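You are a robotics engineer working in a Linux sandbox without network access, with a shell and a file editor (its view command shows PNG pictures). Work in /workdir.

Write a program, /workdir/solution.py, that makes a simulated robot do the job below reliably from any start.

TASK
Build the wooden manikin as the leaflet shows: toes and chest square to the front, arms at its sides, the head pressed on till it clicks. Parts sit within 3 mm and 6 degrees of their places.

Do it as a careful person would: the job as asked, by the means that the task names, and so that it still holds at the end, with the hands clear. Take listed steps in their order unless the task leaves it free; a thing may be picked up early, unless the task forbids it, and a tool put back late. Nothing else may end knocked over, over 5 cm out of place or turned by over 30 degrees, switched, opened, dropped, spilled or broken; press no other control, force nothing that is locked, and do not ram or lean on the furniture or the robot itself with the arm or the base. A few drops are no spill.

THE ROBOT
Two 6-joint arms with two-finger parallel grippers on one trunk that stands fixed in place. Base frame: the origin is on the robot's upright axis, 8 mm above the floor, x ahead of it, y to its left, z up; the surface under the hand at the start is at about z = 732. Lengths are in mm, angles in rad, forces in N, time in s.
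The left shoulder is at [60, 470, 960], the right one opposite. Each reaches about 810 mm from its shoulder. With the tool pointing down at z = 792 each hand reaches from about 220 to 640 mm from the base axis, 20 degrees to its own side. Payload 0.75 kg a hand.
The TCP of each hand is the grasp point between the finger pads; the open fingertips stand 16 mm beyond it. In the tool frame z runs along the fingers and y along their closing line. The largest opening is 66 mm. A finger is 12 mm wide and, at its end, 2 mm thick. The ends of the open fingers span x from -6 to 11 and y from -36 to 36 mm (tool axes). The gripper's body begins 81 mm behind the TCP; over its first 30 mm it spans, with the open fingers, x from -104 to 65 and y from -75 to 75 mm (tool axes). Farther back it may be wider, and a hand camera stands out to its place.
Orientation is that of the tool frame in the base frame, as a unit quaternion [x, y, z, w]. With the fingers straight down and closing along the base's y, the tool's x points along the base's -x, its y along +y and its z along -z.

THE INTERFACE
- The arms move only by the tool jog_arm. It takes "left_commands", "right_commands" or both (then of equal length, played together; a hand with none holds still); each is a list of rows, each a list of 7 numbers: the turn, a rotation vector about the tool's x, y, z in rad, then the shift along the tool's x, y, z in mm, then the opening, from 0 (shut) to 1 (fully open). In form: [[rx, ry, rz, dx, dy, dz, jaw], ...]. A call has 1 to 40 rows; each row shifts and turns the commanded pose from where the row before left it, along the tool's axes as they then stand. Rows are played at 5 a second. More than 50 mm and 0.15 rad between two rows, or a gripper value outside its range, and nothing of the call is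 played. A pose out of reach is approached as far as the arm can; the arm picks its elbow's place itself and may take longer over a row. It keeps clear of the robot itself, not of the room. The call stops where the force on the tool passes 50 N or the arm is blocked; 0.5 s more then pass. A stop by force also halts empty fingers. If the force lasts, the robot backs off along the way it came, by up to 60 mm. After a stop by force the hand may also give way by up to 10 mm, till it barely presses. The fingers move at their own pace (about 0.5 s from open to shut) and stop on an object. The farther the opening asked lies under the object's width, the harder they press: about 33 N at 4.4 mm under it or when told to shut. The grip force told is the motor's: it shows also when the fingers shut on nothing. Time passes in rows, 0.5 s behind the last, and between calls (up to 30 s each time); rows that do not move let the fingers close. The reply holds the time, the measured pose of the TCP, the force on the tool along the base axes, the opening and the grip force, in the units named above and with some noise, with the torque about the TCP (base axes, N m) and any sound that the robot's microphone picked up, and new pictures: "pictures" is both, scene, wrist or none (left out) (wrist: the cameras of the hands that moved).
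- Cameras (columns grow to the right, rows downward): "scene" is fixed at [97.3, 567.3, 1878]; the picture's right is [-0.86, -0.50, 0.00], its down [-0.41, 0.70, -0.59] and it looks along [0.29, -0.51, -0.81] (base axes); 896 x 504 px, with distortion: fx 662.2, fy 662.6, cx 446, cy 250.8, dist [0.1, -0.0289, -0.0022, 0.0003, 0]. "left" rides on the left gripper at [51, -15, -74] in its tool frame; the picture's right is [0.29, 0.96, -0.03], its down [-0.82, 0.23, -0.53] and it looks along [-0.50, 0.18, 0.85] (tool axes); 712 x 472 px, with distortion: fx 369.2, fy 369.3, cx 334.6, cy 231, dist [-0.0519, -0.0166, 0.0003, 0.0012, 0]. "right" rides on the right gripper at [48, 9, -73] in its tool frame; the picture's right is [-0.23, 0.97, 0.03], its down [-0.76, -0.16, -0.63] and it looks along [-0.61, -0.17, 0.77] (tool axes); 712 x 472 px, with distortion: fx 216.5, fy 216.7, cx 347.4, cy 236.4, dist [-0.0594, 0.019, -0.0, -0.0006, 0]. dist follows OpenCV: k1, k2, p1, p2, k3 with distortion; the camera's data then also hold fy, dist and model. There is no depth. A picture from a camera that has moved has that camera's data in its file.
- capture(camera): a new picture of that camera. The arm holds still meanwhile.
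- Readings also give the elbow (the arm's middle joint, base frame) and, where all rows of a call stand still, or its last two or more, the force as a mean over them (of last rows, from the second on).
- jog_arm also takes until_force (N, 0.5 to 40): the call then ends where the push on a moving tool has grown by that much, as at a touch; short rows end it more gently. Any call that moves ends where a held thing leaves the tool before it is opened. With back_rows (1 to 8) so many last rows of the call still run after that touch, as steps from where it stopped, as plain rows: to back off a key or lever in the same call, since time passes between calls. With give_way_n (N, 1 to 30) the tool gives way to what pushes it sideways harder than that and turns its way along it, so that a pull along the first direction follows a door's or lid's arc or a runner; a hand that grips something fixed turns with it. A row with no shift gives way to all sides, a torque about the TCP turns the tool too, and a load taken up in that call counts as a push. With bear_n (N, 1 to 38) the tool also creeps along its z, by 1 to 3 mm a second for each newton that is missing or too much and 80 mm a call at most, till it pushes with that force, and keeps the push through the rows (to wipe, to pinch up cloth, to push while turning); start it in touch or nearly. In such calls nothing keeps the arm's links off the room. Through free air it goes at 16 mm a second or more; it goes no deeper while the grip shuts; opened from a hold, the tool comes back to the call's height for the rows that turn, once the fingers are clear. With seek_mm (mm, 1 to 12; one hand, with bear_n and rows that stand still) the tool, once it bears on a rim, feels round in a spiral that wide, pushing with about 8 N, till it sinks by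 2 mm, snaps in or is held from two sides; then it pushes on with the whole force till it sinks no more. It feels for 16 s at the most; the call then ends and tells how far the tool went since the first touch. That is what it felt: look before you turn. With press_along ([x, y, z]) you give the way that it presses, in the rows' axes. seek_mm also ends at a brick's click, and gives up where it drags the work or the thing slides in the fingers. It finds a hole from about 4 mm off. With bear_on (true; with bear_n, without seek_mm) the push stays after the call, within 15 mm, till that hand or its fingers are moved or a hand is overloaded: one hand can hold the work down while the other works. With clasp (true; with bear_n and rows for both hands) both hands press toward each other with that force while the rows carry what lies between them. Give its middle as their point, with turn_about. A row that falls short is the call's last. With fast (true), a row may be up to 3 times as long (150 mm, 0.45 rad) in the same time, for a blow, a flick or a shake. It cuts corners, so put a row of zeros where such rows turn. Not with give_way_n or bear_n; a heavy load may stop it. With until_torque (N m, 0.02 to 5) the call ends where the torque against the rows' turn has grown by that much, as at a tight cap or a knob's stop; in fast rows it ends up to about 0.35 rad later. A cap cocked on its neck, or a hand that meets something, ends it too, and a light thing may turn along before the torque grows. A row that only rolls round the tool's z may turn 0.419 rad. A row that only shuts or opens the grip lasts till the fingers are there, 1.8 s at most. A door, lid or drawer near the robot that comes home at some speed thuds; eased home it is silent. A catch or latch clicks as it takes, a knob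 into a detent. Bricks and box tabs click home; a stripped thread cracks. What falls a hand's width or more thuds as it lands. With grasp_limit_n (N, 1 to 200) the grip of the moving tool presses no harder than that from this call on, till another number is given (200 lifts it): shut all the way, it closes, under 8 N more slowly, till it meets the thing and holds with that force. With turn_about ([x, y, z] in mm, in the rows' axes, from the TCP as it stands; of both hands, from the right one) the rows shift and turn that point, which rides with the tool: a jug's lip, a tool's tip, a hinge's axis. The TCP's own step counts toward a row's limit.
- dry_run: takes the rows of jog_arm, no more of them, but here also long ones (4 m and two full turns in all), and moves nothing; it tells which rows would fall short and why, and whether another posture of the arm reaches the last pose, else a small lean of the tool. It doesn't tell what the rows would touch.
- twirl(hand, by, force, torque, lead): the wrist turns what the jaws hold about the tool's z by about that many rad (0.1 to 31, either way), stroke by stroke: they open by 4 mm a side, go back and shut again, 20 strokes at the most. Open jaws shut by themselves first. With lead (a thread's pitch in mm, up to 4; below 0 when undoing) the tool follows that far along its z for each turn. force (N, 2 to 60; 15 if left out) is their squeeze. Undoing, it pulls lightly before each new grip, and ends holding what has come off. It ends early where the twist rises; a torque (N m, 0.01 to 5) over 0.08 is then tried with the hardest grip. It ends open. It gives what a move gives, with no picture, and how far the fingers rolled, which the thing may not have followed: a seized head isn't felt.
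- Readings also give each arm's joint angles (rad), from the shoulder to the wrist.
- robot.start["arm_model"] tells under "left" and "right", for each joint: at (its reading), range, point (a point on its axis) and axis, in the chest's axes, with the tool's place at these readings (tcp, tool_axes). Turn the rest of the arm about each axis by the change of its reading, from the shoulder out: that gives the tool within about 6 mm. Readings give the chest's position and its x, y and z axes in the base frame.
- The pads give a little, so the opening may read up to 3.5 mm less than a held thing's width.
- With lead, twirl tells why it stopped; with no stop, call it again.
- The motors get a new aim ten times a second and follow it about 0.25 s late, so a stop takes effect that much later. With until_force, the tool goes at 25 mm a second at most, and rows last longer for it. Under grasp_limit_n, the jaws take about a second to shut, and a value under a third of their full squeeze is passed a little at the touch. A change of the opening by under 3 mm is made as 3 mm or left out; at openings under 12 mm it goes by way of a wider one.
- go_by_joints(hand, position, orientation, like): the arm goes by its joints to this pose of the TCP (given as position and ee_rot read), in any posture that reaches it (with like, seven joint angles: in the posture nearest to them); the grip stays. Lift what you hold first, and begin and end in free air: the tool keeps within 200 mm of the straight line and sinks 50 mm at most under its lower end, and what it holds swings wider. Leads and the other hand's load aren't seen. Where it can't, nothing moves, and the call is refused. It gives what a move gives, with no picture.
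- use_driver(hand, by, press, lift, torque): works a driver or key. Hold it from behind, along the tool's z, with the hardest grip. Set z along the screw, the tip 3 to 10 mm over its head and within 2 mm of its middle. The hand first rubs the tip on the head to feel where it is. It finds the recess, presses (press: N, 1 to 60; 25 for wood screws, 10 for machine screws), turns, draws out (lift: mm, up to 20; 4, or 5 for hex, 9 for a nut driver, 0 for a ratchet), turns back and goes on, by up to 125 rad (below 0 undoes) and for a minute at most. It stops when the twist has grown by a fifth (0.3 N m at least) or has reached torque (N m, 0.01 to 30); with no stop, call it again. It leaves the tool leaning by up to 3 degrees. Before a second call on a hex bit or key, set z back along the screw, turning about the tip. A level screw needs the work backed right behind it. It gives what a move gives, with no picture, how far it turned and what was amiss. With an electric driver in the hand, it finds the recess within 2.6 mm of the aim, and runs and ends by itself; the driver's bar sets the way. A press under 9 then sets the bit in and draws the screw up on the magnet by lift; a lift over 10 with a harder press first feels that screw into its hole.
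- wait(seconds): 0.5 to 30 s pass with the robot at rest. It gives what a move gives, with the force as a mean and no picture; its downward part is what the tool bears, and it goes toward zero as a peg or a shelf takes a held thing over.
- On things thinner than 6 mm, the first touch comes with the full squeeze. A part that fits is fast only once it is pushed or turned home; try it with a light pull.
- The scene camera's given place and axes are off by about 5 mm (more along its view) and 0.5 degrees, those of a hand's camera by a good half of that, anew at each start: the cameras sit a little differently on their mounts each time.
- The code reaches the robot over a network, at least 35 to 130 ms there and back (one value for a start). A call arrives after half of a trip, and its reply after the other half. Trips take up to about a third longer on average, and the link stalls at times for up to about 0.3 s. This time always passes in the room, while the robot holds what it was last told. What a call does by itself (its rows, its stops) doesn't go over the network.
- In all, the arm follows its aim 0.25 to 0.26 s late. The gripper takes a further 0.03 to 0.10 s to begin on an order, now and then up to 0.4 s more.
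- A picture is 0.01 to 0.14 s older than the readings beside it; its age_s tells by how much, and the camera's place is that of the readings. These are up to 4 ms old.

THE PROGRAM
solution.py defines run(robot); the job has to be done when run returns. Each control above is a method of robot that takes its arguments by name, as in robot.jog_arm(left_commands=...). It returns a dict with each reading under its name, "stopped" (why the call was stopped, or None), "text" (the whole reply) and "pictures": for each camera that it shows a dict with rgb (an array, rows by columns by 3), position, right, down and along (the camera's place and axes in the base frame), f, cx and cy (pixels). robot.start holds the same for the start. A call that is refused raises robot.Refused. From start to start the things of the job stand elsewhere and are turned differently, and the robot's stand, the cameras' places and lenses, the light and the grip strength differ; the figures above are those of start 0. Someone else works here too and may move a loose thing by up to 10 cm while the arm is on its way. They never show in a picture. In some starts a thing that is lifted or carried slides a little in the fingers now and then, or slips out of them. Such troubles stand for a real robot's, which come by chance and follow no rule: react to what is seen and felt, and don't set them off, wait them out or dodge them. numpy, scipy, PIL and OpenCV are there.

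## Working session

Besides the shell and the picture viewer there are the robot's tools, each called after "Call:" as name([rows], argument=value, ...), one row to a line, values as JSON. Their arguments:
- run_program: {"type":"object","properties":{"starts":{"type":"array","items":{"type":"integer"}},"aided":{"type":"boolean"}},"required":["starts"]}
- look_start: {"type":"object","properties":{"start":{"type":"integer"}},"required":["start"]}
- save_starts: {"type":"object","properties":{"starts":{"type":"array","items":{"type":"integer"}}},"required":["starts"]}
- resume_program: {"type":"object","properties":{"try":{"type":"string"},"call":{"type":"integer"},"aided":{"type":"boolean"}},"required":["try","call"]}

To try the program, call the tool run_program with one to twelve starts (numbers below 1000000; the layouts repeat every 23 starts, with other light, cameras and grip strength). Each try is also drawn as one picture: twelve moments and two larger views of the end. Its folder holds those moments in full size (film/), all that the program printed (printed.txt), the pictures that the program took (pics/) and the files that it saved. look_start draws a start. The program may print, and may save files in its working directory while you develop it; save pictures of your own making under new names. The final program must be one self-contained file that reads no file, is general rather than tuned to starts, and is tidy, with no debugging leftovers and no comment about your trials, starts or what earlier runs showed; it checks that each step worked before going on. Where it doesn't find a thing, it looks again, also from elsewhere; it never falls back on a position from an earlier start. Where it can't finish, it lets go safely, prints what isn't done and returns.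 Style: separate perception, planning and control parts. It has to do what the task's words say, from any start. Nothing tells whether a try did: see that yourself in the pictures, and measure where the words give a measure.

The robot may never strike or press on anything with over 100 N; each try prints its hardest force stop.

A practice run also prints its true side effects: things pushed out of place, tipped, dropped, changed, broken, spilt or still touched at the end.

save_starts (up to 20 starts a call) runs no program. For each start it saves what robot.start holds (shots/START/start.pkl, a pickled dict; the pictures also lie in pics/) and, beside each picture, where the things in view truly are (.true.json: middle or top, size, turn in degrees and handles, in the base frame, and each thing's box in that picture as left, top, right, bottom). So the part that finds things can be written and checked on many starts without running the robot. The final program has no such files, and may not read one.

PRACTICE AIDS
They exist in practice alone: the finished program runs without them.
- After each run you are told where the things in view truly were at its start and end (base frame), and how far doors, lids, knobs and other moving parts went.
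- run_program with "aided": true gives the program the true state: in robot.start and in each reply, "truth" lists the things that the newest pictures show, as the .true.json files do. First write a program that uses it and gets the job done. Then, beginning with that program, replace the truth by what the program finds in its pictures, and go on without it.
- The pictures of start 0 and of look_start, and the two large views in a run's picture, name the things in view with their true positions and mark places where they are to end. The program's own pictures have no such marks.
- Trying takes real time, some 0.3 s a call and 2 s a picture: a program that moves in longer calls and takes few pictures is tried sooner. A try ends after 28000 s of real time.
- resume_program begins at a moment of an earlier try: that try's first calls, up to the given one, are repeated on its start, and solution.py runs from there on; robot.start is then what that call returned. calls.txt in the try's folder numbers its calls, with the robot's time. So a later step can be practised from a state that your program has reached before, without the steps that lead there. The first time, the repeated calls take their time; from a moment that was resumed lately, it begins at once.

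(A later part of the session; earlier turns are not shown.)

```bash
cd /workdir && cat src/52_handling.py
```

```text
# ======================================================================================
# Control: handling parts
# ======================================================================================

GRIP_FORCE = 20.0
SEEN = 0.4      # the least support at which a thing counts as seen


def require_seen(*things):
    for thing in things:
        if thing.support < SEEN:
            raise Trouble(f"the {thing.name} is not seen where it should be")


def grasp(rig, move):
    """Closes a hand on a part, after looking whether it and its neighbours are still in place."""
    scene, arm, part = rig.scene, move.arm, move.part
    giver, planned = rig.other(arm), part.pose @ move.hold
    views = rig.look_at(arm, part, (planned @ arm.mount)[:3, 3], 1)
    arm.set_jaw(move.width + PLAY)
    rig.go(arm, arm.chain.solve(planned @ shift(-UP * APPROACH)))
    views.append(rig.look(arm))
    fit({part: doubt(0.1, 0.1, 2, 2) if giver.held else resting_doubt(part, scene.board)}, views, scene.things)
    require_seen(part)
    for thing in [scene.plinth, *scene.loose]:
        if length(thing.middle - part.middle) < 200 and is_gone(thing, views, scene.things):
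            raise Trouble(f"the {thing.name} is no longer where it was")
    if length((part.pose @ move.hold - planned)[:3, 3]) > 6:
        raise Trouble(f"the {part.name} is not quite where it was")
    for back in (30, 14):
        arm.slide(part.pose @ move.hold @ shift(-UP * back))
    views.append(rig.look(arm))
    if is_gone(part, views[-1:], scene.things):
        raise Trouble(f"the {part.name} is no longer before the fingers")
    fit({part: doubt(0.02, 0.05, 1, 1)}, views, scene.things, (2.5,))
    goal = part.pose @ move.hold
    arm.slide(goal @ shift(-UP * 2), 2.0)
    arm.settle(goal, axis=goal[:3, 1], within=(0.8, 1.0, 0.02), tries=6)
    arm.set_jaw(0, GRIP_FORCE)
    if not max(0.6 * move.width - 3, 0.8) < arm.width < move.width + 4:
        raise Trouble(f"the fingers closed to {arm.width:.0f} mm on the {part.name}, which is {move.width:.0f} mm wide")
    arm.held = part
    if giver.held:
        let_go(giver)
        rig.rest(giver)


def let_go(arm):
    arm.held = None
    arm.set_jaw(arm.width + PLAY + 1.5)
    arm.slide(arm.pose @ shift(-UP * APPROACH))


def locate_held(rig, arm, views):
    """Finds a held part in the views; it may have slid, or swung about the line between the pads."""
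    part, hold, things = arm.held, arm.hold, rig.scene.things
    fit({part: doubt(0.06, 0.12, 1.5, 1.5)}, views, things)
    if part.support < 0.55:
        slips = [pose_of(about(1, angle), [x + 4, 0, z + 8]) @ shift([-4, 0, -8])
                 for angle, x, z in rig.chance.standard_t(3, (40, 3)) * [0.3, 3, 3]]
        fit_from([part.pose, *(arm.pose @ slips @ inverse(hold))], part, doubt(0.1, 0.3, 2, 2), views, things)
    require_seen(part)


def locate_on_seat(scene, part, seat, views):
    """Measures a part against the pin that it is to sit on."""
    owner, doubts = seat.owner, {part: doubt(0.03, 0.06, 1.5, 1.5)}
    if seat.step:
        plinth = replace(scene.plinth, pose=shift(scene.plinth.pose[:3, 3]) @ spin(heading(scene.plinth.pose)))
        fit({plinth: doubt(0, 0.012, 2, 0.5)}, views, [one for one in scene.things if one is not scene.plinth], play=0.7)
        if plinth.support > SEEN:
            scene.shift_figure(plinth.pose)
        doubts[owner] = doubt(0.006, 0.003, 1, 0.5) if owner is scene.plinth else doubt(0.015, 0.05, 1.5, 0.7)
    fit(doubts, views, scene.things, (4.0, 1.8), 0.7)
    require_seen(*doubts)


def lower(arm, seat, height):
    """Leads the held part down to a height over its seat; tells whether it got there unhindered."""
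    part, behind = arm.held, 0.0
    for _ in range(30):
        now = seat.offset(part).height
        if now < height + 0.7 or behind > 4.5:
            break
        aim = max(height, now - (3.5 if abs(now - seat.rise) < 9 else 18))
        arm.slide(seat.nearest(part, aim) @ arm.hold, 2.0)
        behind = 0.8 * behind + max(seat.offset(part).height - aim - 0.2 * (now - aim), 0) + 0.5 * (aim == height)
    return seat.offset(part).height < height + 2.5


def aim_at_seat(arm, seat, height):
    goal = seat.nearest(arm.held, height) @ arm.hold
    if length((goal - arm.pose)[:3, 3]) > 2:
        arm.slide(goal, 2.0)
    arm.settle(goal, inverse(arm.hold)[:3, 3], within=(0.5, 1.5, 0.01))


def measure_held(rig, arm, seat):
    part = arm.held
    views = rig.watch(arm, part, [part.pose[:3, 3] + UP * z for z in (2, -3, -14)] if seat.rise else ())
    locate_held(rig, arm, views)
    locate_on_seat(rig.scene, part, seat, views)
    return seat.offset(part)


def has_slipped(rig, arm):
    """Whether the hand's own camera shows the held part elsewhere than it is thought to be."""
    part, twin = arm.held, replace(arm.held)
    fit({twin: doubt(0.03, 0.03, 1, 1)}, [rig.look(arm)], [one for one in rig.scene.things if one is not part])
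    return twin.support < SEEN or length((twin.pose - part.pose)[:3, 3]) > 2


def thread(rig, arm, seat):
    """Brings the held part from over a pin onto it, and down to just over its seat."""
    for _ in range(7):
        offset = measure_held(rig, arm, seat)
        if seat.holds(arm.held):
            if offset.height < 9:
                return
        elif offset.height < seat.rise + 3:
            arm.slide(shift(UP * (seat.rise + 10 - offset.height)) @ arm.pose)
            continue
        elif offset.aside > 6 or offset.tilt > 0.1 or abs(offset.turn) > 0.2:
            aim_at_seat(arm, seat, max(offset.height, seat.rise + 10))
            continue
        else:
            aim_at_seat(arm, seat, seat.rise + 3)
        if lower(arm, seat, 4.0) and not has_slipped(rig, arm):
            return
    raise Trouble(f"the {arm.held.name} does not go onto its pin")


def set_down(rig, arm, seat):
    """Sets the held part, which is just over its seat, straight and down, and lets go of it."""
    aim_at_seat(arm, seat, min(seat.offset(arm.held).height, 4.0))
    lower(arm, seat, 0.0)
    let_go(arm)


def put(rig, arm, seat, tool):
    """Carries the held part to a seat, at which the tool will be about in the given pose."""
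    rig.go(arm, arm.chain.solve(shift(UP * (seat.rise + HOVER)) @ tool))
    if seat.rise:
        arm.slide(shift(UP * (seat.rise + 12)) @ tool)
        thread(rig, arm, seat)
    else:
        measure_held(rig, arm, seat)
    set_down(rig, arm, seat)


def lay_aside(rig, arm):
    """Puts the held part down on the board as it is, without looking at it."""
    rig.rest(rig.other(arm), arm)
    delivery = plan_delivery(arm, rig.room(arm), waiting_seats(rig.scene, arm.held, [lowered(arm)], rig.chance))
    if not delivery:
        raise Trouble(f"there is no place to put the {arm.held.name}")
    seat, tool = delivery
    rig.go(arm, arm.chain.solve(shift(UP * HOVER) @ tool))
    lower(arm, seat, 1.0)
    let_go(arm)


def withdraw(rig, arm):
    """Takes a hand clear of the work: straight up with a part, or else opened and back along its fingers."""
    if not arm.held and arm.jaw == 0:
        arm.set_jaw(arm.width + PLAY)
    for _ in range(6 if arm.held else 2):
        if rig.room(arm).arm_gaps(arm, arm.q, arm.front).min() < 10:
            arm.slide(shift(30 * UP) @ arm.pose if arm.held else arm.pose @ shift(-UP * APPROACH / 2))


def press_head(rig):
    raise NotImplementedError
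```

```bash
cd /workdir && cat src/60_job.py src/dev.py
```

```text
# ======================================================================================
# The job
# ======================================================================================

SQUARE = {"shin": 3.0 * DEG, "chest": 2.0 * DEG, "arm": 2.5 * DEG}    # the turns that need no correction
PATIENCE = 12                                                         # troubles before giving up a step


class Job:
    """Decides from what is known about the scene what is to be done next."""

    def __init__(self, robot):
        self.rig, self.scene = Rig(robot), None
        self.goals = []             # the seats towards which the part in hand is on its way
        self.stale = False          # things may have moved unseen
        self.inspected = False      # the figure was found in order and has not been touched since
        self.clicked = False
        self.corrections, self.troubles = Counter(), Counter()

    def explore(self):
        """Calibrates the arms and finds all things, with more views as long as that fails.

        Once it is known where things stand, views from low down make the calibration finer.
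        """
        rig, views = self.rig, []
        for arm in rig.arms:
            arm.anchor(rest_posture(arm))
        for tries_left in (2, 1, 0):
            views += rig.overview(3 if views else 5)
            try:
                self.make_sense(views, [])
                break
            except Trouble:
                if not tries_left:
                    raise
        self.make_sense(views, rig.side_views(14))

    def make_sense(self, views, side_views):
        """Sets up the arms' calibration and the scene, in a frame in which the board is level."""
        rig = self.rig
        mounts, marks = calibrate(views + side_views, {arm.side: arm.chain for arm in rig.arms})
        board = find_board(Survey(views))
        level = shift(board.pose[:3, 3]) @ spin(heading(board.pose)) @ inverse(board.pose)
        board.pose, marks = level @ board.pose, apply(level, marks)
        for arm in rig.arms:
            arm.chain.foot, arm.mount = level @ arm.chain.foot, mounts[arm.side]
        for view in views:
            view.pose, view.tool = level @ view.pose, level @ view.tool
        survey = Survey(views)
        scene = Scene(board, find_plinth(survey, board), find_leaflet(marks, board))
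        scene.loose = self.scene.loose if self.scene else []
        self.scene = rig.scene = scene
        self.find_loose(survey)
        scene.clutter = find_clutter(survey, board, scene.things[1:], marks)

    def find_loose(self, survey):
        """Checks where the loose parts were thought to be, and searches for those that are not there."""
        scene = self.scene
        for part in scene.loose:
            fit({part: resting_doubt(part, scene.board)}, best_views(survey.views, part.middle, 10), scene.things)
        scene.loose = [part for part in scene.loose if part.support > 0.55]
        known = scene.things[2:]
        names = list((Counter(step.name for step in STEPS) - Counter(part.name for part in known)).elements())
        pins = [("arm", seat) for seat in post_seats(scene)] + [(seat.step.name, seat) for seat in open_seats(scene)]
        perched = [Thing(name, scene.board.scale, seat.frame() @ spin(turn), 0.7) for name, seat in pins if name in names
                   for turn in full_turn(1 if name in ROUND_PARTS else 12)]
        if names:
            scene.loose += find_parts(survey, scene.board, scene.plinth, names, known, perched)
        for seat in open_seats(scene):
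            for part in scene.loose:
                if part.name == seat.step.name and seat.holds(part):
                    scene.build(seat.step, part)

    def take_stock(self):
        """Looks the whole scene over again, and finds what has moved."""
        scene = self.scene
        self.rig.rest(*self.rig.arms)
        survey = Survey(self.rig.overview(3))
        riders = [replace(part, pose=inverse(scene.plinth.pose) @ part.pose) for part in scene.built.values()]
        scene.shift_figure(find_plinth(survey, scene.board, riders).pose)
        self.find_loose(survey)
        self.stale = False

    def plan(self, parts, seats):
        """The next move for one of like parts; the hardest one goes first and has the choice of seats."""
        rig, scene, self.goals = self.rig, self.scene, seats
        for scene.cramped in (False, True):
            moves = [plan_move(scene, part, seats, rig.rooms(part), rig.chance) for part in parts]
            move = max(moves, key=lambda move: move.cost if move.cost < NO_WAY_YET else -move.cost)
            if NO_WAY_YET <= move.cost < np.inf:
                self.goals = stepping_stones(scene, move.part, seats, rig.rooms(move.part), rig.chance) or seats
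                move = plan_move(scene, move.part, self.goals, rig.rooms(move.part), rig.chance)
            if move.cost < np.inf:
                return move
        for other in sorted(scene.loose, key=lambda one: length(one.middle - parts[0].middle)):
            if other not in parts and length(other.middle - parts[0].middle) < 160:
                move = plan_clearing(scene, other, rig.rooms(other), parts[0], rig.chance)
                if move.cost < np.inf:
                    self.goals = [move.seat]
                    return move
        raise Trouble(f"no hand can take the {parts[0].name}")

    def fetch(self, parts, seats):
        if not parts:
            raise Trouble(f"the {seats[0].step.name} is not found")
        self.rig.rest(*self.rig.arms)
        move = self.plan(parts, seats)
        self.inspected = False
        grasp(self.rig, move)
        move.arm.slide(shift(UP * move.lift) @ move.arm.pose)
        self.deliver(move.arm, [move.seat] if move.seat else [])

    def deliver(self, arm, planned):
        """Brings a held part to its planned seat, else to another goal, the other hand or a waiting place."""
        rig, scene, part = self.rig, self.scene, arm.held
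        rig.rest(rig.other(arm))
        if has_slipped(rig, arm):
            locate_held(rig, arm, rig.watch(arm, part))
        room = rig.room(arm)
        delivery = plan_delivery(arm, room, planned) or plan_delivery(arm, room, self.goals)
        if not delivery and self.hand_over(arm):
            return
        delivery = delivery or plan_delivery(arm, room, waiting_seats(scene, part, resting_poses(part.name, part.scale), rig.chance))
        if not delivery:
            raise Trouble(f"the {part.name} cannot be put anywhere with this grip")
        seat, tool = delivery
        put(rig, arm, seat, tool)
        locate_on_seat(scene, part, seat, rig.watch(arm, part))
        if seat.step:
            if not seat.holds(part):
                raise Trouble(f"the {part.name} is not on its pin")
            scene.build(seat.step, part)
            self.straighten(seat.step)

    def hand_over(self, giver):
        """Passes the held part to the other hand, if that hand can then seat it; tells whether it did."""
        rig, part, taker = self.rig, giver.held, self.rig.other(giver)
        room = Room(self.scene.obstacles(part), self.scene.floor)
        targets = seat_stations({taker: room.beside(giver, rest_posture(giver), FULL_OPENING)}, grips_for(part.name, part.scale), self.goals)
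        cost, posture = plan_meeting(room, giver, giver.hold, giver.width, targets)
        if cost < np.inf:
            rig.go(giver, posture)
            locate_held(rig, giver, rig.watch(giver, part))
            move = best_move(part, part_stations({taker: rig.room(taker, part)}, part, 0.0), targets)
            if move.cost < np.inf:
                grasp(rig, move)
        return taker.held is part

    def sits_well(self, step):
        offset = seat_for(self.scene, step).offset(self.scene.built[step])
        limit = SQUARE.get(step.name, np.pi) + 0.4 * DEG * self.corrections[step]
        return abs(offset.turn) < limit and (offset.height < 2.5 or step == HEAD)

    def straighten(self, step):
        """Takes hold of a built part again and sets it straight, as long as it is seen to sit badly."""
        rig, part = self.rig, self.scene.built[step]
        while not self.sits_well(step) and self.corrections[step] < 6:
            self.corrections[step] += 1
            self.inspected = False
            rig.rest(*rig.arms)
            seat = seat_for(self.scene, step)
            move = plan_turn(part, seat, rig.rooms(part))
            if move.cost < np.inf:
                grasp(rig, move)
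                measure_held(rig, move.arm, seat)
                set_down(rig, move.arm, seat)
                locate_on_seat(self.scene, part, seat, rig.watch(move.arm, part))

    def inspect(self):
        """Measures the whole figure from all round, and sets straight the first part that is not."""
        rig, scene, views = self.rig, self.scene, []
        rig.rest(*rig.arms)
        for arm in rig.arms:
            for step in (STEPS[0], STEPS[1], CHEST, Step("arm", 1), Step("arm", -1)):
                views += rig.look_at(arm, scene.built[step], views[-1].eye if views else arm.pose[:3, 3], 1)
            rig.rest(arm)
        fit({thing: doubt(0.02, 0.06, 1.5, 1) for thing in scene.figure}, views, scene.things, (5.0, 3.0, 1.8), 0.7)
        for step, part in list(scene.built.items()):
            if step.name in SQUARE and part.support < SEEN:
                fit_from(part.pose @ spin(full_turn(18)), part, doubt(0.03, 0.2, 1.5, 1), views, scene.things)
            if step.name in ("arm", "head") and is_gone(part, views, scene.things):
                del scene.built[step]
                raise Trouble(f"the {part.name} is no longer on the figure")
        self.inspected = True
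        for step in scene.built:
            if self.inspected:
                self.straighten(step)

    def advance(self):
        """Does the next thing that is due; tells whether there was one."""
        rig, scene = self.rig, self.scene
        if not scene:
            self.explore()
        elif holders := [arm for arm in rig.arms if arm.held]:
            self.deliver(holders[0], [])
        elif self.stale:
            self.take_stock()
        elif not scene.built and not stands_firm(scene):
            self.fetch([scene.plinth], [plinth_seat(scene)])
        elif not self.inspected and all(step in scene.built for step in STEPS[:-1]):
            self.inspect()
        elif seats := open_seats(scene):
            self.fetch([part for part in scene.loose if part.name == seats[0].step.name], seats)
        elif not self.clicked:
            self.clicked = press_head(rig)
        else:
            return False
        return True

    def recover(self, for_good):
        """Frees the hands after a trouble. A part stays in hand unless it has given trouble there before."""
        rig, scene = self.rig, self.scene
        rig.call("wait", seconds=1.5)
        for arm in sorted(rig.arms, key=lambda one: one.held is not None):
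            part = arm.held
            if part and (arm.width < 1.5 or part in scene.built.values()):
                arm.held, scene.loose = None, [one for one in scene.loose if one is not part]
            withdraw(rig, arm)
            if arm.held:
                self.troubles[part] += 1
                if for_good or self.troubles[part] > 1:
                    lay_aside(rig, arm)
        self.stale = not any(arm.held for arm in rig.arms)

    def undone(self):
        """What is not done, in words."""
        built = self.scene.built if self.scene else {}
        return ([f"a {step.name} is not in place" for step in STEPS if step not in built]
                + [f"a {step.name} does not sit straight" for step in built if not self.sits_well(step)]
                + ["the head has not clicked"] * (not self.clicked))

    def work(self):
        going = True
        while going:
            try:
                going = self.advance()
            except Trouble as trouble:
                print("trouble:", trouble)
                if not self.scene:
                    return
                self.troubles[len(self.scene.built)] += 1
                going, self.stale = self.troubles[len(self.scene.built)] < PATIENCE, True
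                with contextlib.suppress(Trouble):
                    self.recover(for_good=not going)
        for arm in self.rig.arms:
            with contextlib.suppress(Trouble):
                self.rig.rest(arm)


def run(robot):
    job = Job(robot)
    job.work()
    undone = job.undone()
    print("not done: " + "; ".join(undone) if undone else "done: the manikin is built and its head has clicked")




import pickle,time,sys,types,os,glob,traceback
np.set_printoptions(precision=2,suppress=True,linewidth=170)
_m=types.ModuleType('lib');sys.modules['lib']=_m
for _k,_v in list(globals().items()):
    if isinstance(_v,type) and _v.__module__==Thing.__module__ and _k!='Thing' or _k in('Grips','Offset'): _v.__module__='lib'
    setattr(_m,_k,_v) if not _k.startswith('__') else None
Thing.__module__='lib'
class D: calls=0;t0=time.time();log=open('log.txt','w');n=0;quiet=0;trace=open('trace.pkl','wb');job=None;reply=None
def log(*a,show=False):
    t=f'{D.calls:4d} '+' '.join(f'{x:.2f}' if isinstance(x,float) else str(x) for x in a);D.log.write(t+'\n');D.log.flush()
    if show: print(t)
Rig.__getstate__=lambda s:{k:v for k,v in s.__dict__.items() if k!='robot'}
View.__getstate__=lambda s:{**{k:v for k,v in s.__dict__.items() if k not in('other_hand','lens_table','rgb')},'png':cv2.imencode('.png',s.rgb)[1],'oh':[(p,[o.corners for o in so],m) for p,so,m in s.other_hand]}
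def wrapf(owner,name,before=None,after=None):
    f=owner[name] if isinstance(owner,dict) else getattr(owner,name)
    def g(*a,**k):
        c=before(*a,**k) if before else None
        r=f(*a,**k)
        if after: after(r,c,*a,**k)
        return r
    owner.__setitem__(name,g) if isinstance(owner,dict) else setattr(owner,name,g)
G=globals()
def _call(r,c,rig,name,**k):
    D.calls+=1
    if 'time_s' in r:
        D.reply=r;a=rig.arms['right_commands' in k or k.get('hand')=='right'];f=sys._getframe(2);st=[]
        while f: st.append(f.f_code.co_name);f=f.f_back
        pickle.dump((D.calls,r['time_s'],time.time()-D.t0,[s for s in st if s!='g'][:7],a.side,a.q,a.aim,a.way,a.force,r[a.side+'_wrist_torque'],a.width,a.pose),D.trace);D.trace.flush()
    for l in r['text'].splitlines():
        if any(w in l.lower() for w in('sound','heard','click','thud')): log('SOUND',l,[k for k in r if k[:4] not in('left','righ')],show=True)
    if r.get('stopped'): log('STOP',r['stopped'],show=True)
wrapf(Rig,'call',after=_call)
def _fit0(doubts,views,others=(),reaches=None,play=0): return [t.pose for t in doubts]
def _fit(r,c,doubts,views,others=(),reaches=None,play=0):
    caller=sys._getframe(2).f_code.co_name
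    if caller in('fit_from','find_parts','find_board','find_plinth','find_loose'): return
    D.n+=1
    log('  fit',D.n,caller,''.join(v.side[0] for v in views),*[f'{t.name} s{t.support:.2f} n{t.in_sight} r{(twist_between(p,t.pose)[:3]/DEG).round(1)} d{twist_between(p,t.pose)[3:].round(1)}' for t,p in zip(doubts,c)])
    for v in views:
        if not hasattr(v,'id'): v.id=f'v{D.n}_{views.index(v)}.pkl';pickle.dump(v,open(v.id,'wb'))
    pickle.dump((doubts,c,[v.id for v in views],list(others),reaches),open(f'fit{D.n}.pkl','wb'))
wrapf(G,'fit',_fit0,_fit)
def _ff(r,c,poses,t,*a):
    if len(poses)>1 or (t.support<.45 and t.in_sight>40): log('  fit_from',len(poses),t.name,t.support,t.in_sight)
wrapf(G,'fit_from',after=_ff)
def so(o): return f'h{o.height:.1f} a{o.aside:.1f} turn{o.turn/DEG:.1f} tilt{o.tilt/DEG:.1f}'
wrapf(G,'measure_held',after=lambda r,c,rig,arm,seat:log(' measured',so(r),'rise',float(seat.rise)))
wrapf(G,'lower',after=lambda r,c,arm,seat,h:log(' lowered',r,so(seat.offset(arm.held)),arm.force))
wrapf(G,'aim_at_seat',after=lambda r,c,arm,seat,h:log(' aimed',so(seat.offset(arm.held))))
wrapf(G,'grasp',lambda rig,m:log('GRASP',m.part.name,m.arm.side,f'cost {m.cost:.1f} w{m.width:.1f} at',m.part.middle.round(),'dir',(m.part.pose@m.hold)[:3,2],'->',m.seat and(m.seat.step or m.seat.point)),lambda r,c,rig,m:log(' closed',m.arm.width,'err',twist_between(m.hold,m.arm.hold)[3:]))
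wrapf(Job,'straighten',lambda j,st:log('PLACED',st.name,st.side,so(seat_for(j.scene,st).offset(j.scene.built[st])),f'{time.time()-D.t0:.0f}s'))
def _ck(r,c,job):
    pickle.dump(job,open(f'ck{D.calls}.pkl','wb'));log('CHECKPOINT',D.reply.get('time_s'),f'{time.time()-D.t0:.0f}s cpu {time.process_time():.0f}s')
    if not os.path.exists('scene.pkl'): pickle.dump(job,open('scene.pkl','wb'))
wrapf(Job,'advance',after=_ck)
def _fm(r,c,job,survey):
    pickle.dump((job,survey.views),open(f'survey{D.calls}.pkl','wb'));log('FOUND',*[f'{p.name}{p.support:.2f}' for p in job.scene.loose])
wrapf(Job,'find_loose',after=_fm)
wrapf(Job,'recover',lambda j,**k:log('TROUBLE',sys.exc_info()[1],*[f.name for f in traceback.extract_tb(sys.exc_info()[2]) if f.name!='g'][2:]))
PATIENCE=4
_init=Job.__init__
def _jinit(self,robot):
    D.job=self
    if robot.start['time_s']>1:
        path=open('/workdir/tmp/resume.txt').read().strip();j=pickle.load(open(path,'rb'));self.__dict__.update(goals=[],inspected=False,troubles=Counter());self.__dict__.update(j.__dict__);self.rig.robot=robot
        D.calls=int(os.path.basename(path)[2:-4])
    else: _init(self,robot)
Job.__init__=_jinit
_run=run
def run(robot):
    try: _run(robot)
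    except Exception as e: log('EXC',repr(e),*[f'{f.name}:{f.lineno}' for f in traceback.extract_tb(e.__traceback__) if f.name!='g'][2:],show=True)
    log('END',f'{time.time()-D.t0:.0f}s',show=True)
```

```bash
cd /workdir && cat src/42_grips.py
```

```text
# ======================================================================================
# Planning: grips and seats
# ======================================================================================

PLAY = 10.0                     # how much wider than a part the fingers open
NO_WAY_YET = 80.0               # the cost of the rest of a way that is not known yet
APPROACH, HOVER = 45.0, 22.0    # the straight ways along the fingers and over a seat or its pin

# Where each thing may be pinched: the point, the headings from which the hand may come, and how
# much less this pinch is liked.
ALONG_X, ALONG_Y, ALL_ROUND = full_turn(2), full_turn(2) + np.pi / 2, full_turn(24)
PINCHES = {
    "plinth": [((0, 0, 70), ALONG_Y, 0), ((0, 0, 130), ALONG_Y, 0)],
    "shin": [((0, 0, 40), ALL_ROUND, 0), ((0, 0, 49), ALL_ROUND, 1.5), ((0, 0, 30), ALL_ROUND, 1.5), ((0, -20, 4), ALL_ROUND, 5)],
    "thigh": [((0, 0, 46), ALL_ROUND, 0), ((0, 0, 33), ALL_ROUND, 1.5), ((0, 0, 52), ALL_ROUND + np.pi / 24, 3)],
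    "hip": [((0, 0, 10), ALONG_X, 0), ((0, 0, 10), ALL_ROUND, 1.5), ((0, 0, 17), ALL_ROUND, 3), ((0, 0, 50), full_turn(12), 12)],
    "waist": [((0, 0, 8.5), ALL_ROUND, 0)],
    "chest": [((0, 0, 38), ALL_ROUND, 0), ((0, 0, 13), ALL_ROUND, 4)],
    "arm": [((12.6, 0, -7), ALL_ROUND, 0), ((0, 0, 7.25), ALL_ROUND, 0.5), ((13.6, 0, -22), ALL_ROUND, 2)],
    "head": [((0, 0, 30), ALL_ROUND, 0)],
}


@dataclass(frozen=True)
class Step:
    """A step of the leaflet: the part, and the figure's side (+1 or -1) where there are two."""
    name: str
    side: int = 0


HIP, CHEST, HEAD = Step("hip"), Step("chest"), Step("head")
STEPS = [Step("shin", 1), Step("shin", -1), Step("thigh", 1), Step("thigh", -1), HIP, Step("waist"), CHEST,
         Step("arm", 1), Step("arm", -1), HEAD]


@dataclass
class Seat:
    """A place for a thing: a point of its owner, over which the owner's pin rises so far.

    The ways are the attitudes that the thing may have there, against the heading of the front.
    """
    owner: Thing
    point: tuple
    ways: np.ndarray
    front: Thing
    rise: float = 0.0
    step: Step = None

    def frame(self, height=0.0):
        return shift(apply(self.owner.at(*self.point), UP * height)) @ spin(heading(self.front.pose))

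    def nearest(self, part, height=0.0):
        """The allowed pose, at a height over the seat, that asks the least turn of the part."""
        poses, turn = self.frame(height) @ self.ways, part.pose[:3, :3]
        if part.name not in ROUND_PARTS:
            return poses[np.sum(poses[:, :3, :3] * turn, axis=(1, 2)).argmax()]
        pose = poses[np.argmax(poses[:, :3, 2] @ turn[:, 2])]
        return pose_of(swing(turn[:, 2], pose[:3, 2]) @ turn, pose[:3, 3])

    def offset(self, part):
        """How far a part is over the seat and beside its pin, and how far it is turned and tilted."""
        height = part.pose[2, 3] - self.nearest(part)[2, 3]
        twist = twist_between(self.nearest(part, height), part.pose)
        return Offset(height, length(twist[3:]), twist[2], length(twist[:2]))

    def holds(self, part):
        """Whether the seat's pin is in the part's bore."""
        offset = self.offset(part)
        return -4 < offset.height < self.rise - 3 and offset.aside < 2.5 and abs(part.pose[2, 2]) > 0.95


Offset = namedtuple("Offset", "height aside turn tilt")


def seat_for(scene, step):
    legs, trunk = ("plinth", "shin", "thigh", "hip"), ("hip", "waist", "chest", "head")
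    if step.name in legs:
        owner, x, top = scene.plinth, step.side * LEG_SPREAD, ROD_TOP
        z = sum(HEIGHT[name] for name in legs[:legs.index(step.name)])
    elif step.name in trunk:
        owner, x, top = scene.built[HIP], 0, SPINE_TOP
        z = sum(HEIGHT[name] for name in trunk[:trunk.index(step.name)])
    else:
        owner, z, top = scene.built[CHEST], SHOULDER_SEAT, SHOULDER_TOP
        x = step.side * SHOULDER_SPREAD * np.sign(owner.pose[:3, 0] @ scene.plinth.pose[:3, 0])
    turns = {"shin": [0], "arm": [np.arccos(step.side)], "hip": ALONG_X, "chest": ALONG_X}.get(step.name, ALL_ROUND)
    return Seat(owner, (x, 0, z), spin(turns), scene.plinth, (top - z) * owner.scale, step)


def open_seats(scene):
    """The seats that the leaflet fills next."""
    steps = [step for step in STEPS if step not in scene.built]
    return [seat_for(scene, step) for step in steps if step.name == steps[0].name]


def post_seats(scene):
    board = scene.board
    return [Seat(board, (*post, POST_SEAT), spin(ALL_ROUND), board, (POST_TOP - POST_SEAT) * board.scale) for post in POSTS]


def lowered(arm):
    """The attitude of a held part as it is, lowered till it or a finger meets the plane z = 0."""
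    lowest = min(apply(arm.pose, solid.corners)[:, 2].min() for solid in arm.front)
    return pose_of(arm.held.pose[:3, :3], UP * (arm.held.pose[2, 3] - lowest))


def waiting_seats(scene, part, attitudes, chance):
    """Free places on the board and its posts, near the robot, where a part can wait for a new grip."""
    board, taken, rated = scene.board, cKDTree(scene.obstacles(without=part)[:, :2]), []
    corners = thinned(part.shape.skin, 8.0)
    for attitude in itertools.islice(itertools.cycle(attitudes), 2000):
        seat = Seat(board, (*chance.uniform(-1, 1, 2) * BOARD[:2], BOARD[2]), spin(chance.uniform(0, 2 * np.pi, 1)) @ attitude, board)
        points = apply(seat.frame() @ seat.ways[0], corners)
        gap = taken.query(points[:, :2])[0].min()
        if gap > 10:
            rated.append((0.1 * points[:, 0].mean() - min(gap, 30), seat))
    posts = [seat for seat in post_seats(scene) if part.name == "arm"
             and all(seat.offset(other).aside > 10 for other in scene.loose if other is not part)]
    return ([replace(seat, ways=way[None]) for seat in posts for way in seat.ways]
            + [seat for _, seat in sorted(rated, key=first)[:80]])


def depth_on_board(board, points):
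    return (np.multiply(BOARD[:2], board.scale) - np.abs(apply(inverse(board.pose), points)[..., :2])).min(axis=-1)


def plinth_seat(scene):
    """A spot near the plinth where it stands level and well inside the board's edge."""
    board, plinth = scene.board, scene.plinth
    spots = map_points(2.0, 0, (-46, 47), (-46, 47)).reshape(-1, 3)
    spots = spots[length(spots) < 44] + [*plinth.pose[:2, 3], board.at(0, 0, BOARD[2])[2, 3]]
    obstacles = scene.obstacles(without=plinth)
    obstacles = obstacles[np.abs(obstacles[:, 2] - spots[0, 2] - 20) < 17]
    gap = cKDTree(obstacles[:, :2]).query(spots[:, :2])[0] - 62 * plinth.scale
    cost = 30 / depth_on_board(board, spots).clip(0.1, 50) + 15 / gap.clip(0.1, 25) + 0.005 * length(spots - plinth.pose[:3, 3])
    return Seat(board, apply(inverse(board.pose), spots[cost.argmin()]) / board.scale,
                spin([heading(plinth.pose) - heading(board.pose)]), board)


def stands_firm(scene):
    """Whether the plinth is level, and as far from tipping over the board's edge as it needs or can be."""
    now, best = depth_on_board(scene.board, np.array([scene.plinth.pose, plinth_seat(scene).frame()])[:, :3, 3])
    return angle_between(scene.plinth.pose[:3, 2], UP) < 2 * DEG and now > min(25, 0.6 * best)


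Grips = namedtuple("Grips", "holds widths costs")


@functools.lru_cache(maxsize=None)
def grips_for(name, scale):
    """The ways to hold a thing: tool poses in its frame, widths and costs.

    A grip counts if both fingers first meet the thing near the pinch, about opposite each other.
    """
    found, skin = [], np.concatenate([solid.skin(1.2) for solid in kit_shape(name, scale).solids])
    widest = 18 if name == "arm" else 55
    rolls = np.add.outer(ALONG_X, [0, -0.3, 0.3] if name == "head" else [0]).ravel()
    for point, headings, cost in PINCHES[name]:
        for azimuth, pitch, roll, depth in itertools.product(headings, np.arange(-70, 91, 10) * DEG, rolls, (5, 11)):
            hold = shift(np.multiply(point, scale)) @ pointing(azimuth, pitch, roll) @ shift([-4, 0, -depth])
            points = apply(inverse(hold), skin)
            between = points[between_fingers(points)]
            low, high = between[:, 1].min(), between[:, 1].max()
            touches = np.array([between[np.abs(between[:, 1] - y) < 0.25].mean(axis=0) for y in (low, high)])
            slant = angle_between(touches[1] - touches[0], [0, 1, 0]) + abs(wrap(roll, np.pi))
            if length(touches[:, ::2] - [4, depth]).max() < 11 and slant < 0.5 and points[:, 2].min() > -65 and high - low < widest:
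                found.append((hold @ shift([0, (low + high) / 2, 0]), high - low, cost + 0.15 * (depth - 5) + 25 * slant ** 2))
    return Grips(*map(np.array, zip(*found)))


def cheapest(bounds, cost_of):
    """The least cost and its index, asking only for those costs that their lower bounds leave open."""
    best = np.inf, 0
    for index in np.argsort(bounds):
        if not bounds[index] < best[0]:
            break
        best = min(best, (cost_of(index), index))
    return best


class Station:
    """Rates how well an arm can take or leave a thing in one of some poses, with each grip.

    The empty hand moves along its fingers there, and the full one straight up or down.
    """
    least_gap, joint_margin = 0.7, 0.035

    def __init__(self, arm, room, grips, poses, lift, seat=None):
        self.arm, self.room, self.grips, self.lift, self.seat, self.known = arm, room, grips, lift, seat, {}
        self.tools = poses @ grips.holds[:, None]
        self.strains = np.full(self.tools.shape[:2], np.inf)
        corners = np.concatenate([solid.corners for solid in fingers(10) + hand_back(arm.mount)])
        self.unrated = (self.tools[..., 2, :3] @ corners.T).min(axis=-1) + self.tools[..., 2, 3] > room.floor(poses[0, :3, 3]) - 11

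    def bounds(self, wanted):
        """The least strain with each of the wanted grips."""
        fresh = self.unrated & wanted[:, None]
        paths = self.paths(self.tools[fresh])
        smooth = np.abs(np.diff(paths, axis=1)).max(axis=(1, 2)) < 0.4
        self.strains[fresh], self.unrated[fresh] = np.where(smooth, strain(self.arm, paths, self.joint_margin).max(axis=1), np.inf), False
        return self.strains.min(axis=1)

    def paths(self, tools):
        lifts = shift(np.linspace(0 * UP, self.lift * UP, 2 + int(self.lift / 30)))
        return self.arm.chain.solve(np.concatenate([tools[:, None] @ shift(np.outer([1, 0.6, 0.3], -UP * APPROACH)),
                                                    lifts @ tools[:, None]], axis=1))

    def tightness(self, tool, width):
        key = (*tool[:3, :3].round(2).ravel(), *tool[:3, 3].round(), round(width))
            gap = self.room.arm_gaps(self.arm, self.paths(tool[None])[0], fingers(round(width + PLAY)), self.least_gap).min()
            self.known[key] = np.inf if gap < self.least_gap else max(12 / (1 + gap) - 1, 0)

    def best(self, grip):
        """The cost and the tool's pose for a grip."""
        tools, strains, width = self.tools[grip], self.strains[grip], self.grips.widths[grip]
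        cost, way = cheapest(strains, lambda way: strains[way] + self.tightness(tools[way], width))
        return cost, tools[way]

    def choice(self):
        """A mixed choice of good grips, with their costs."""
        costs = self.grips.costs
        order = costs + self.bounds(costs < np.inf) + np.random.default_rng(0).uniform(0, 25, len(costs))
        rated = ((grip, costs[grip] + self.best(grip)[0]) for grip in np.argsort(order)[:np.isfinite(order).sum()])
        return dict(itertools.islice((entry for entry in rated if entry[1] < np.inf), 24))

    def cost_with(self, other, grip):
        cost = self.best(grip)[0]
        return cost + other.best(grip)[0] if cost < np.inf else cost

    def move(self, part, grip, cost, seat):
        return Move(cost, part, self.arm, inverse(part.pose) @ self.tools[grip, 0], self.grips.widths[grip], self.lift, seat)


def seat_stations(rooms, grips, seats):
    return [Station(arm, room, grips, seat.frame() @ seat.ways, seat.rise + HOVER, seat) for seat in seats for arm, room in rooms.items()]


@dataclass
class Move:
    """A way for an arm to take a thing, lift it and bring it to a seat."""
    cost: float
    part: Thing
    arm: "Arm"
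    hold: np.ndarray
    width: float
    lift: float
    seat: Seat


def best_move(part, sources, targets):
    moves = []
    for source, target in itertools.product(sources, targets):
        if source.arm is target.arm:
            costs = source.grips.costs
            bounds = costs + source.bounds(costs < np.inf)
            cost, grip = cheapest(bounds + target.bounds(bounds < np.inf), lambda grip: costs[grip] + source.cost_with(target, grip))
            moves.append(source.move(part, grip, cost, target.seat))
    return min(moves, key=lambda move: move.cost, default=sources[0].move(part, 0, np.inf, None))


def part_stations(rooms, part, lift):
    if part.name in ROUND_PARTS:
        part.pose = part.pose @ spin(np.arctan2(-part.pose[2, 1], -part.pose[2, 0]))
    return [Station(arm, room, grips_for(part.name, part.scale), part.pose[None], lift) for arm, room in rooms.items()]


def plan_meeting(room, giver, hold, width, targets):
    """The cost and the posture at which an arm best offers its part to the other arm."""
    count, chance = 1500, np.random.default_rng(0)
    tools = pose_of(Rotation.random(count, chance).as_matrix(), chance.uniform([300, -150, 1000], [500, 150, 1150], (count, 3)))
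    postures = giver.chain.solve(tools)
    easy = np.flatnonzero(strain(giver, postures) < 3)
    easy = easy[room.arm_gaps(giver, postures[easy], [block((-90, 90), (-90, 90), (-80, 90))]) > 25]
    best = np.inf, None
    for target in targets:
        for grip, cost in target.choice.items() if target.arm is not giver else ():
            taker = Station(target.arm, room, Grips(*(column[[grip]] for column in target.grips)), tools[easy] @ inverse(hold), 0.0)
            taker.bounds(np.array([True]))
            costs = cost + taker.strains[0] + strain(giver, postures[easy])
            way = costs.argmin()
            if costs[way] < best[0]:
                taker.room, taker.least_gap = room.beside(giver, postures[easy[way]], width), 4.0
                cost = costs[way] + 3 * taker.tightness(taker.tools[0, way], taker.grips.widths[0])
                best = min(best, (cost, postures[easy[way]]), key=first)
    return best


def plan_move(scene, part, seats, rooms, chance):
    """The first move that brings a part towards one of the seats, with the cost of the whole way.

    Where no grip suits both ends well, the part is to be handed over (the move then has no seat),
    or put down where it can be gripped anew.
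    """
    grips = grips_for(part.name, part.scale)
    sources, targets = part_stations(rooms, part, 35.0 if part.name == "arm" else 25.0), seat_stations(rooms, grips, seats)
    best = best_move(part, sources, targets)
    if best.cost < 14 or part is scene.plinth:
        return best
    room = Room(scene.obstacles(without=part), scene.floor)
    for source in sources:
        for grip, cost in list(source.choice.items())[:12]:
            if cost + 6 < best.cost:
                cost += 4 + plan_meeting(room, source.arm, grips.holds[grip], grips.widths[grip], targets)[0]
                best = min(best, source.move(part, grip, cost, None), key=lambda one: one.cost)
    for seat in waiting_seats(scene, part, resting_poses(part.name, part.scale), chance):
        halts = seat_stations(rooms, grips, [seat])
        move = best_move(part, sources, halts)
        move.cost += 4 if seat.ways[0, 2, 2] > 0.98 else 9
        if move.cost + 2 < best.cost:
            move.cost += min(best_move(part, halts, targets).cost, NO_WAY_YET + seat.rise)
            best = min(best, move, key=lambda one: one.cost)
    return best


def stepping_stones(scene, part, seats, rooms, chance):
    """Waiting places from which one move brings a part to one of the seats."""
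    grips = grips_for(part.name, part.scale)
    targets = seat_stations(rooms, grips, seats)
    rated = [(best_move(part, seat_stations(rooms, grips, [seat]), targets).cost, seat)
             for seat in waiting_seats(scene, part, resting_poses(part.name, part.scale), chance)]
    return [seat for cost, seat in sorted(rated, key=first)[:6] if cost < np.inf]


def plan_clearing(scene, part, rooms, away_from, chance):
    """A move that takes a part out of the way to another one."""
    seats = [seat for seat in waiting_seats(scene, part, resting_poses(part.name, part.scale), chance)
             if length(seat.frame()[:3, 3] - away_from.middle) > 180]
    return best_move(part, part_stations(rooms, part, 35.0), seat_stations(rooms, grips_for(part.name, part.scale), seats))


def plan_turn(part, seat, rooms):
    """A grip with which a part that is on its pin can be set straight."""
    grips, goal = grips_for(part.name, part.scale), seat.nearest(part)[None]
    return best_move(part, part_stations(rooms, part, 2.0), [Station(arm, room, grips, goal, 2.0, seat) for arm, room in rooms.items()])


def plan_delivery(arm, room, seats):
    """The seat that suits the grip which an arm has on its part best, and the tool's pose there."""
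    grips = Grips((inverse(arm.held.pose) @ arm.pose)[None], [arm.width], None)
    options = []
    for station in seat_stations({arm: room}, grips, seats):
        station.least_gap, station.joint_margin = -0.6, 0.01
        station.bounds(np.array([True]))
        options.append((*station.best(0), station.seat))
    cost, tool, seat = min(options, key=first, default=(np.inf, None, None))
    return (seat, tool) if cost < np.inf else None
```

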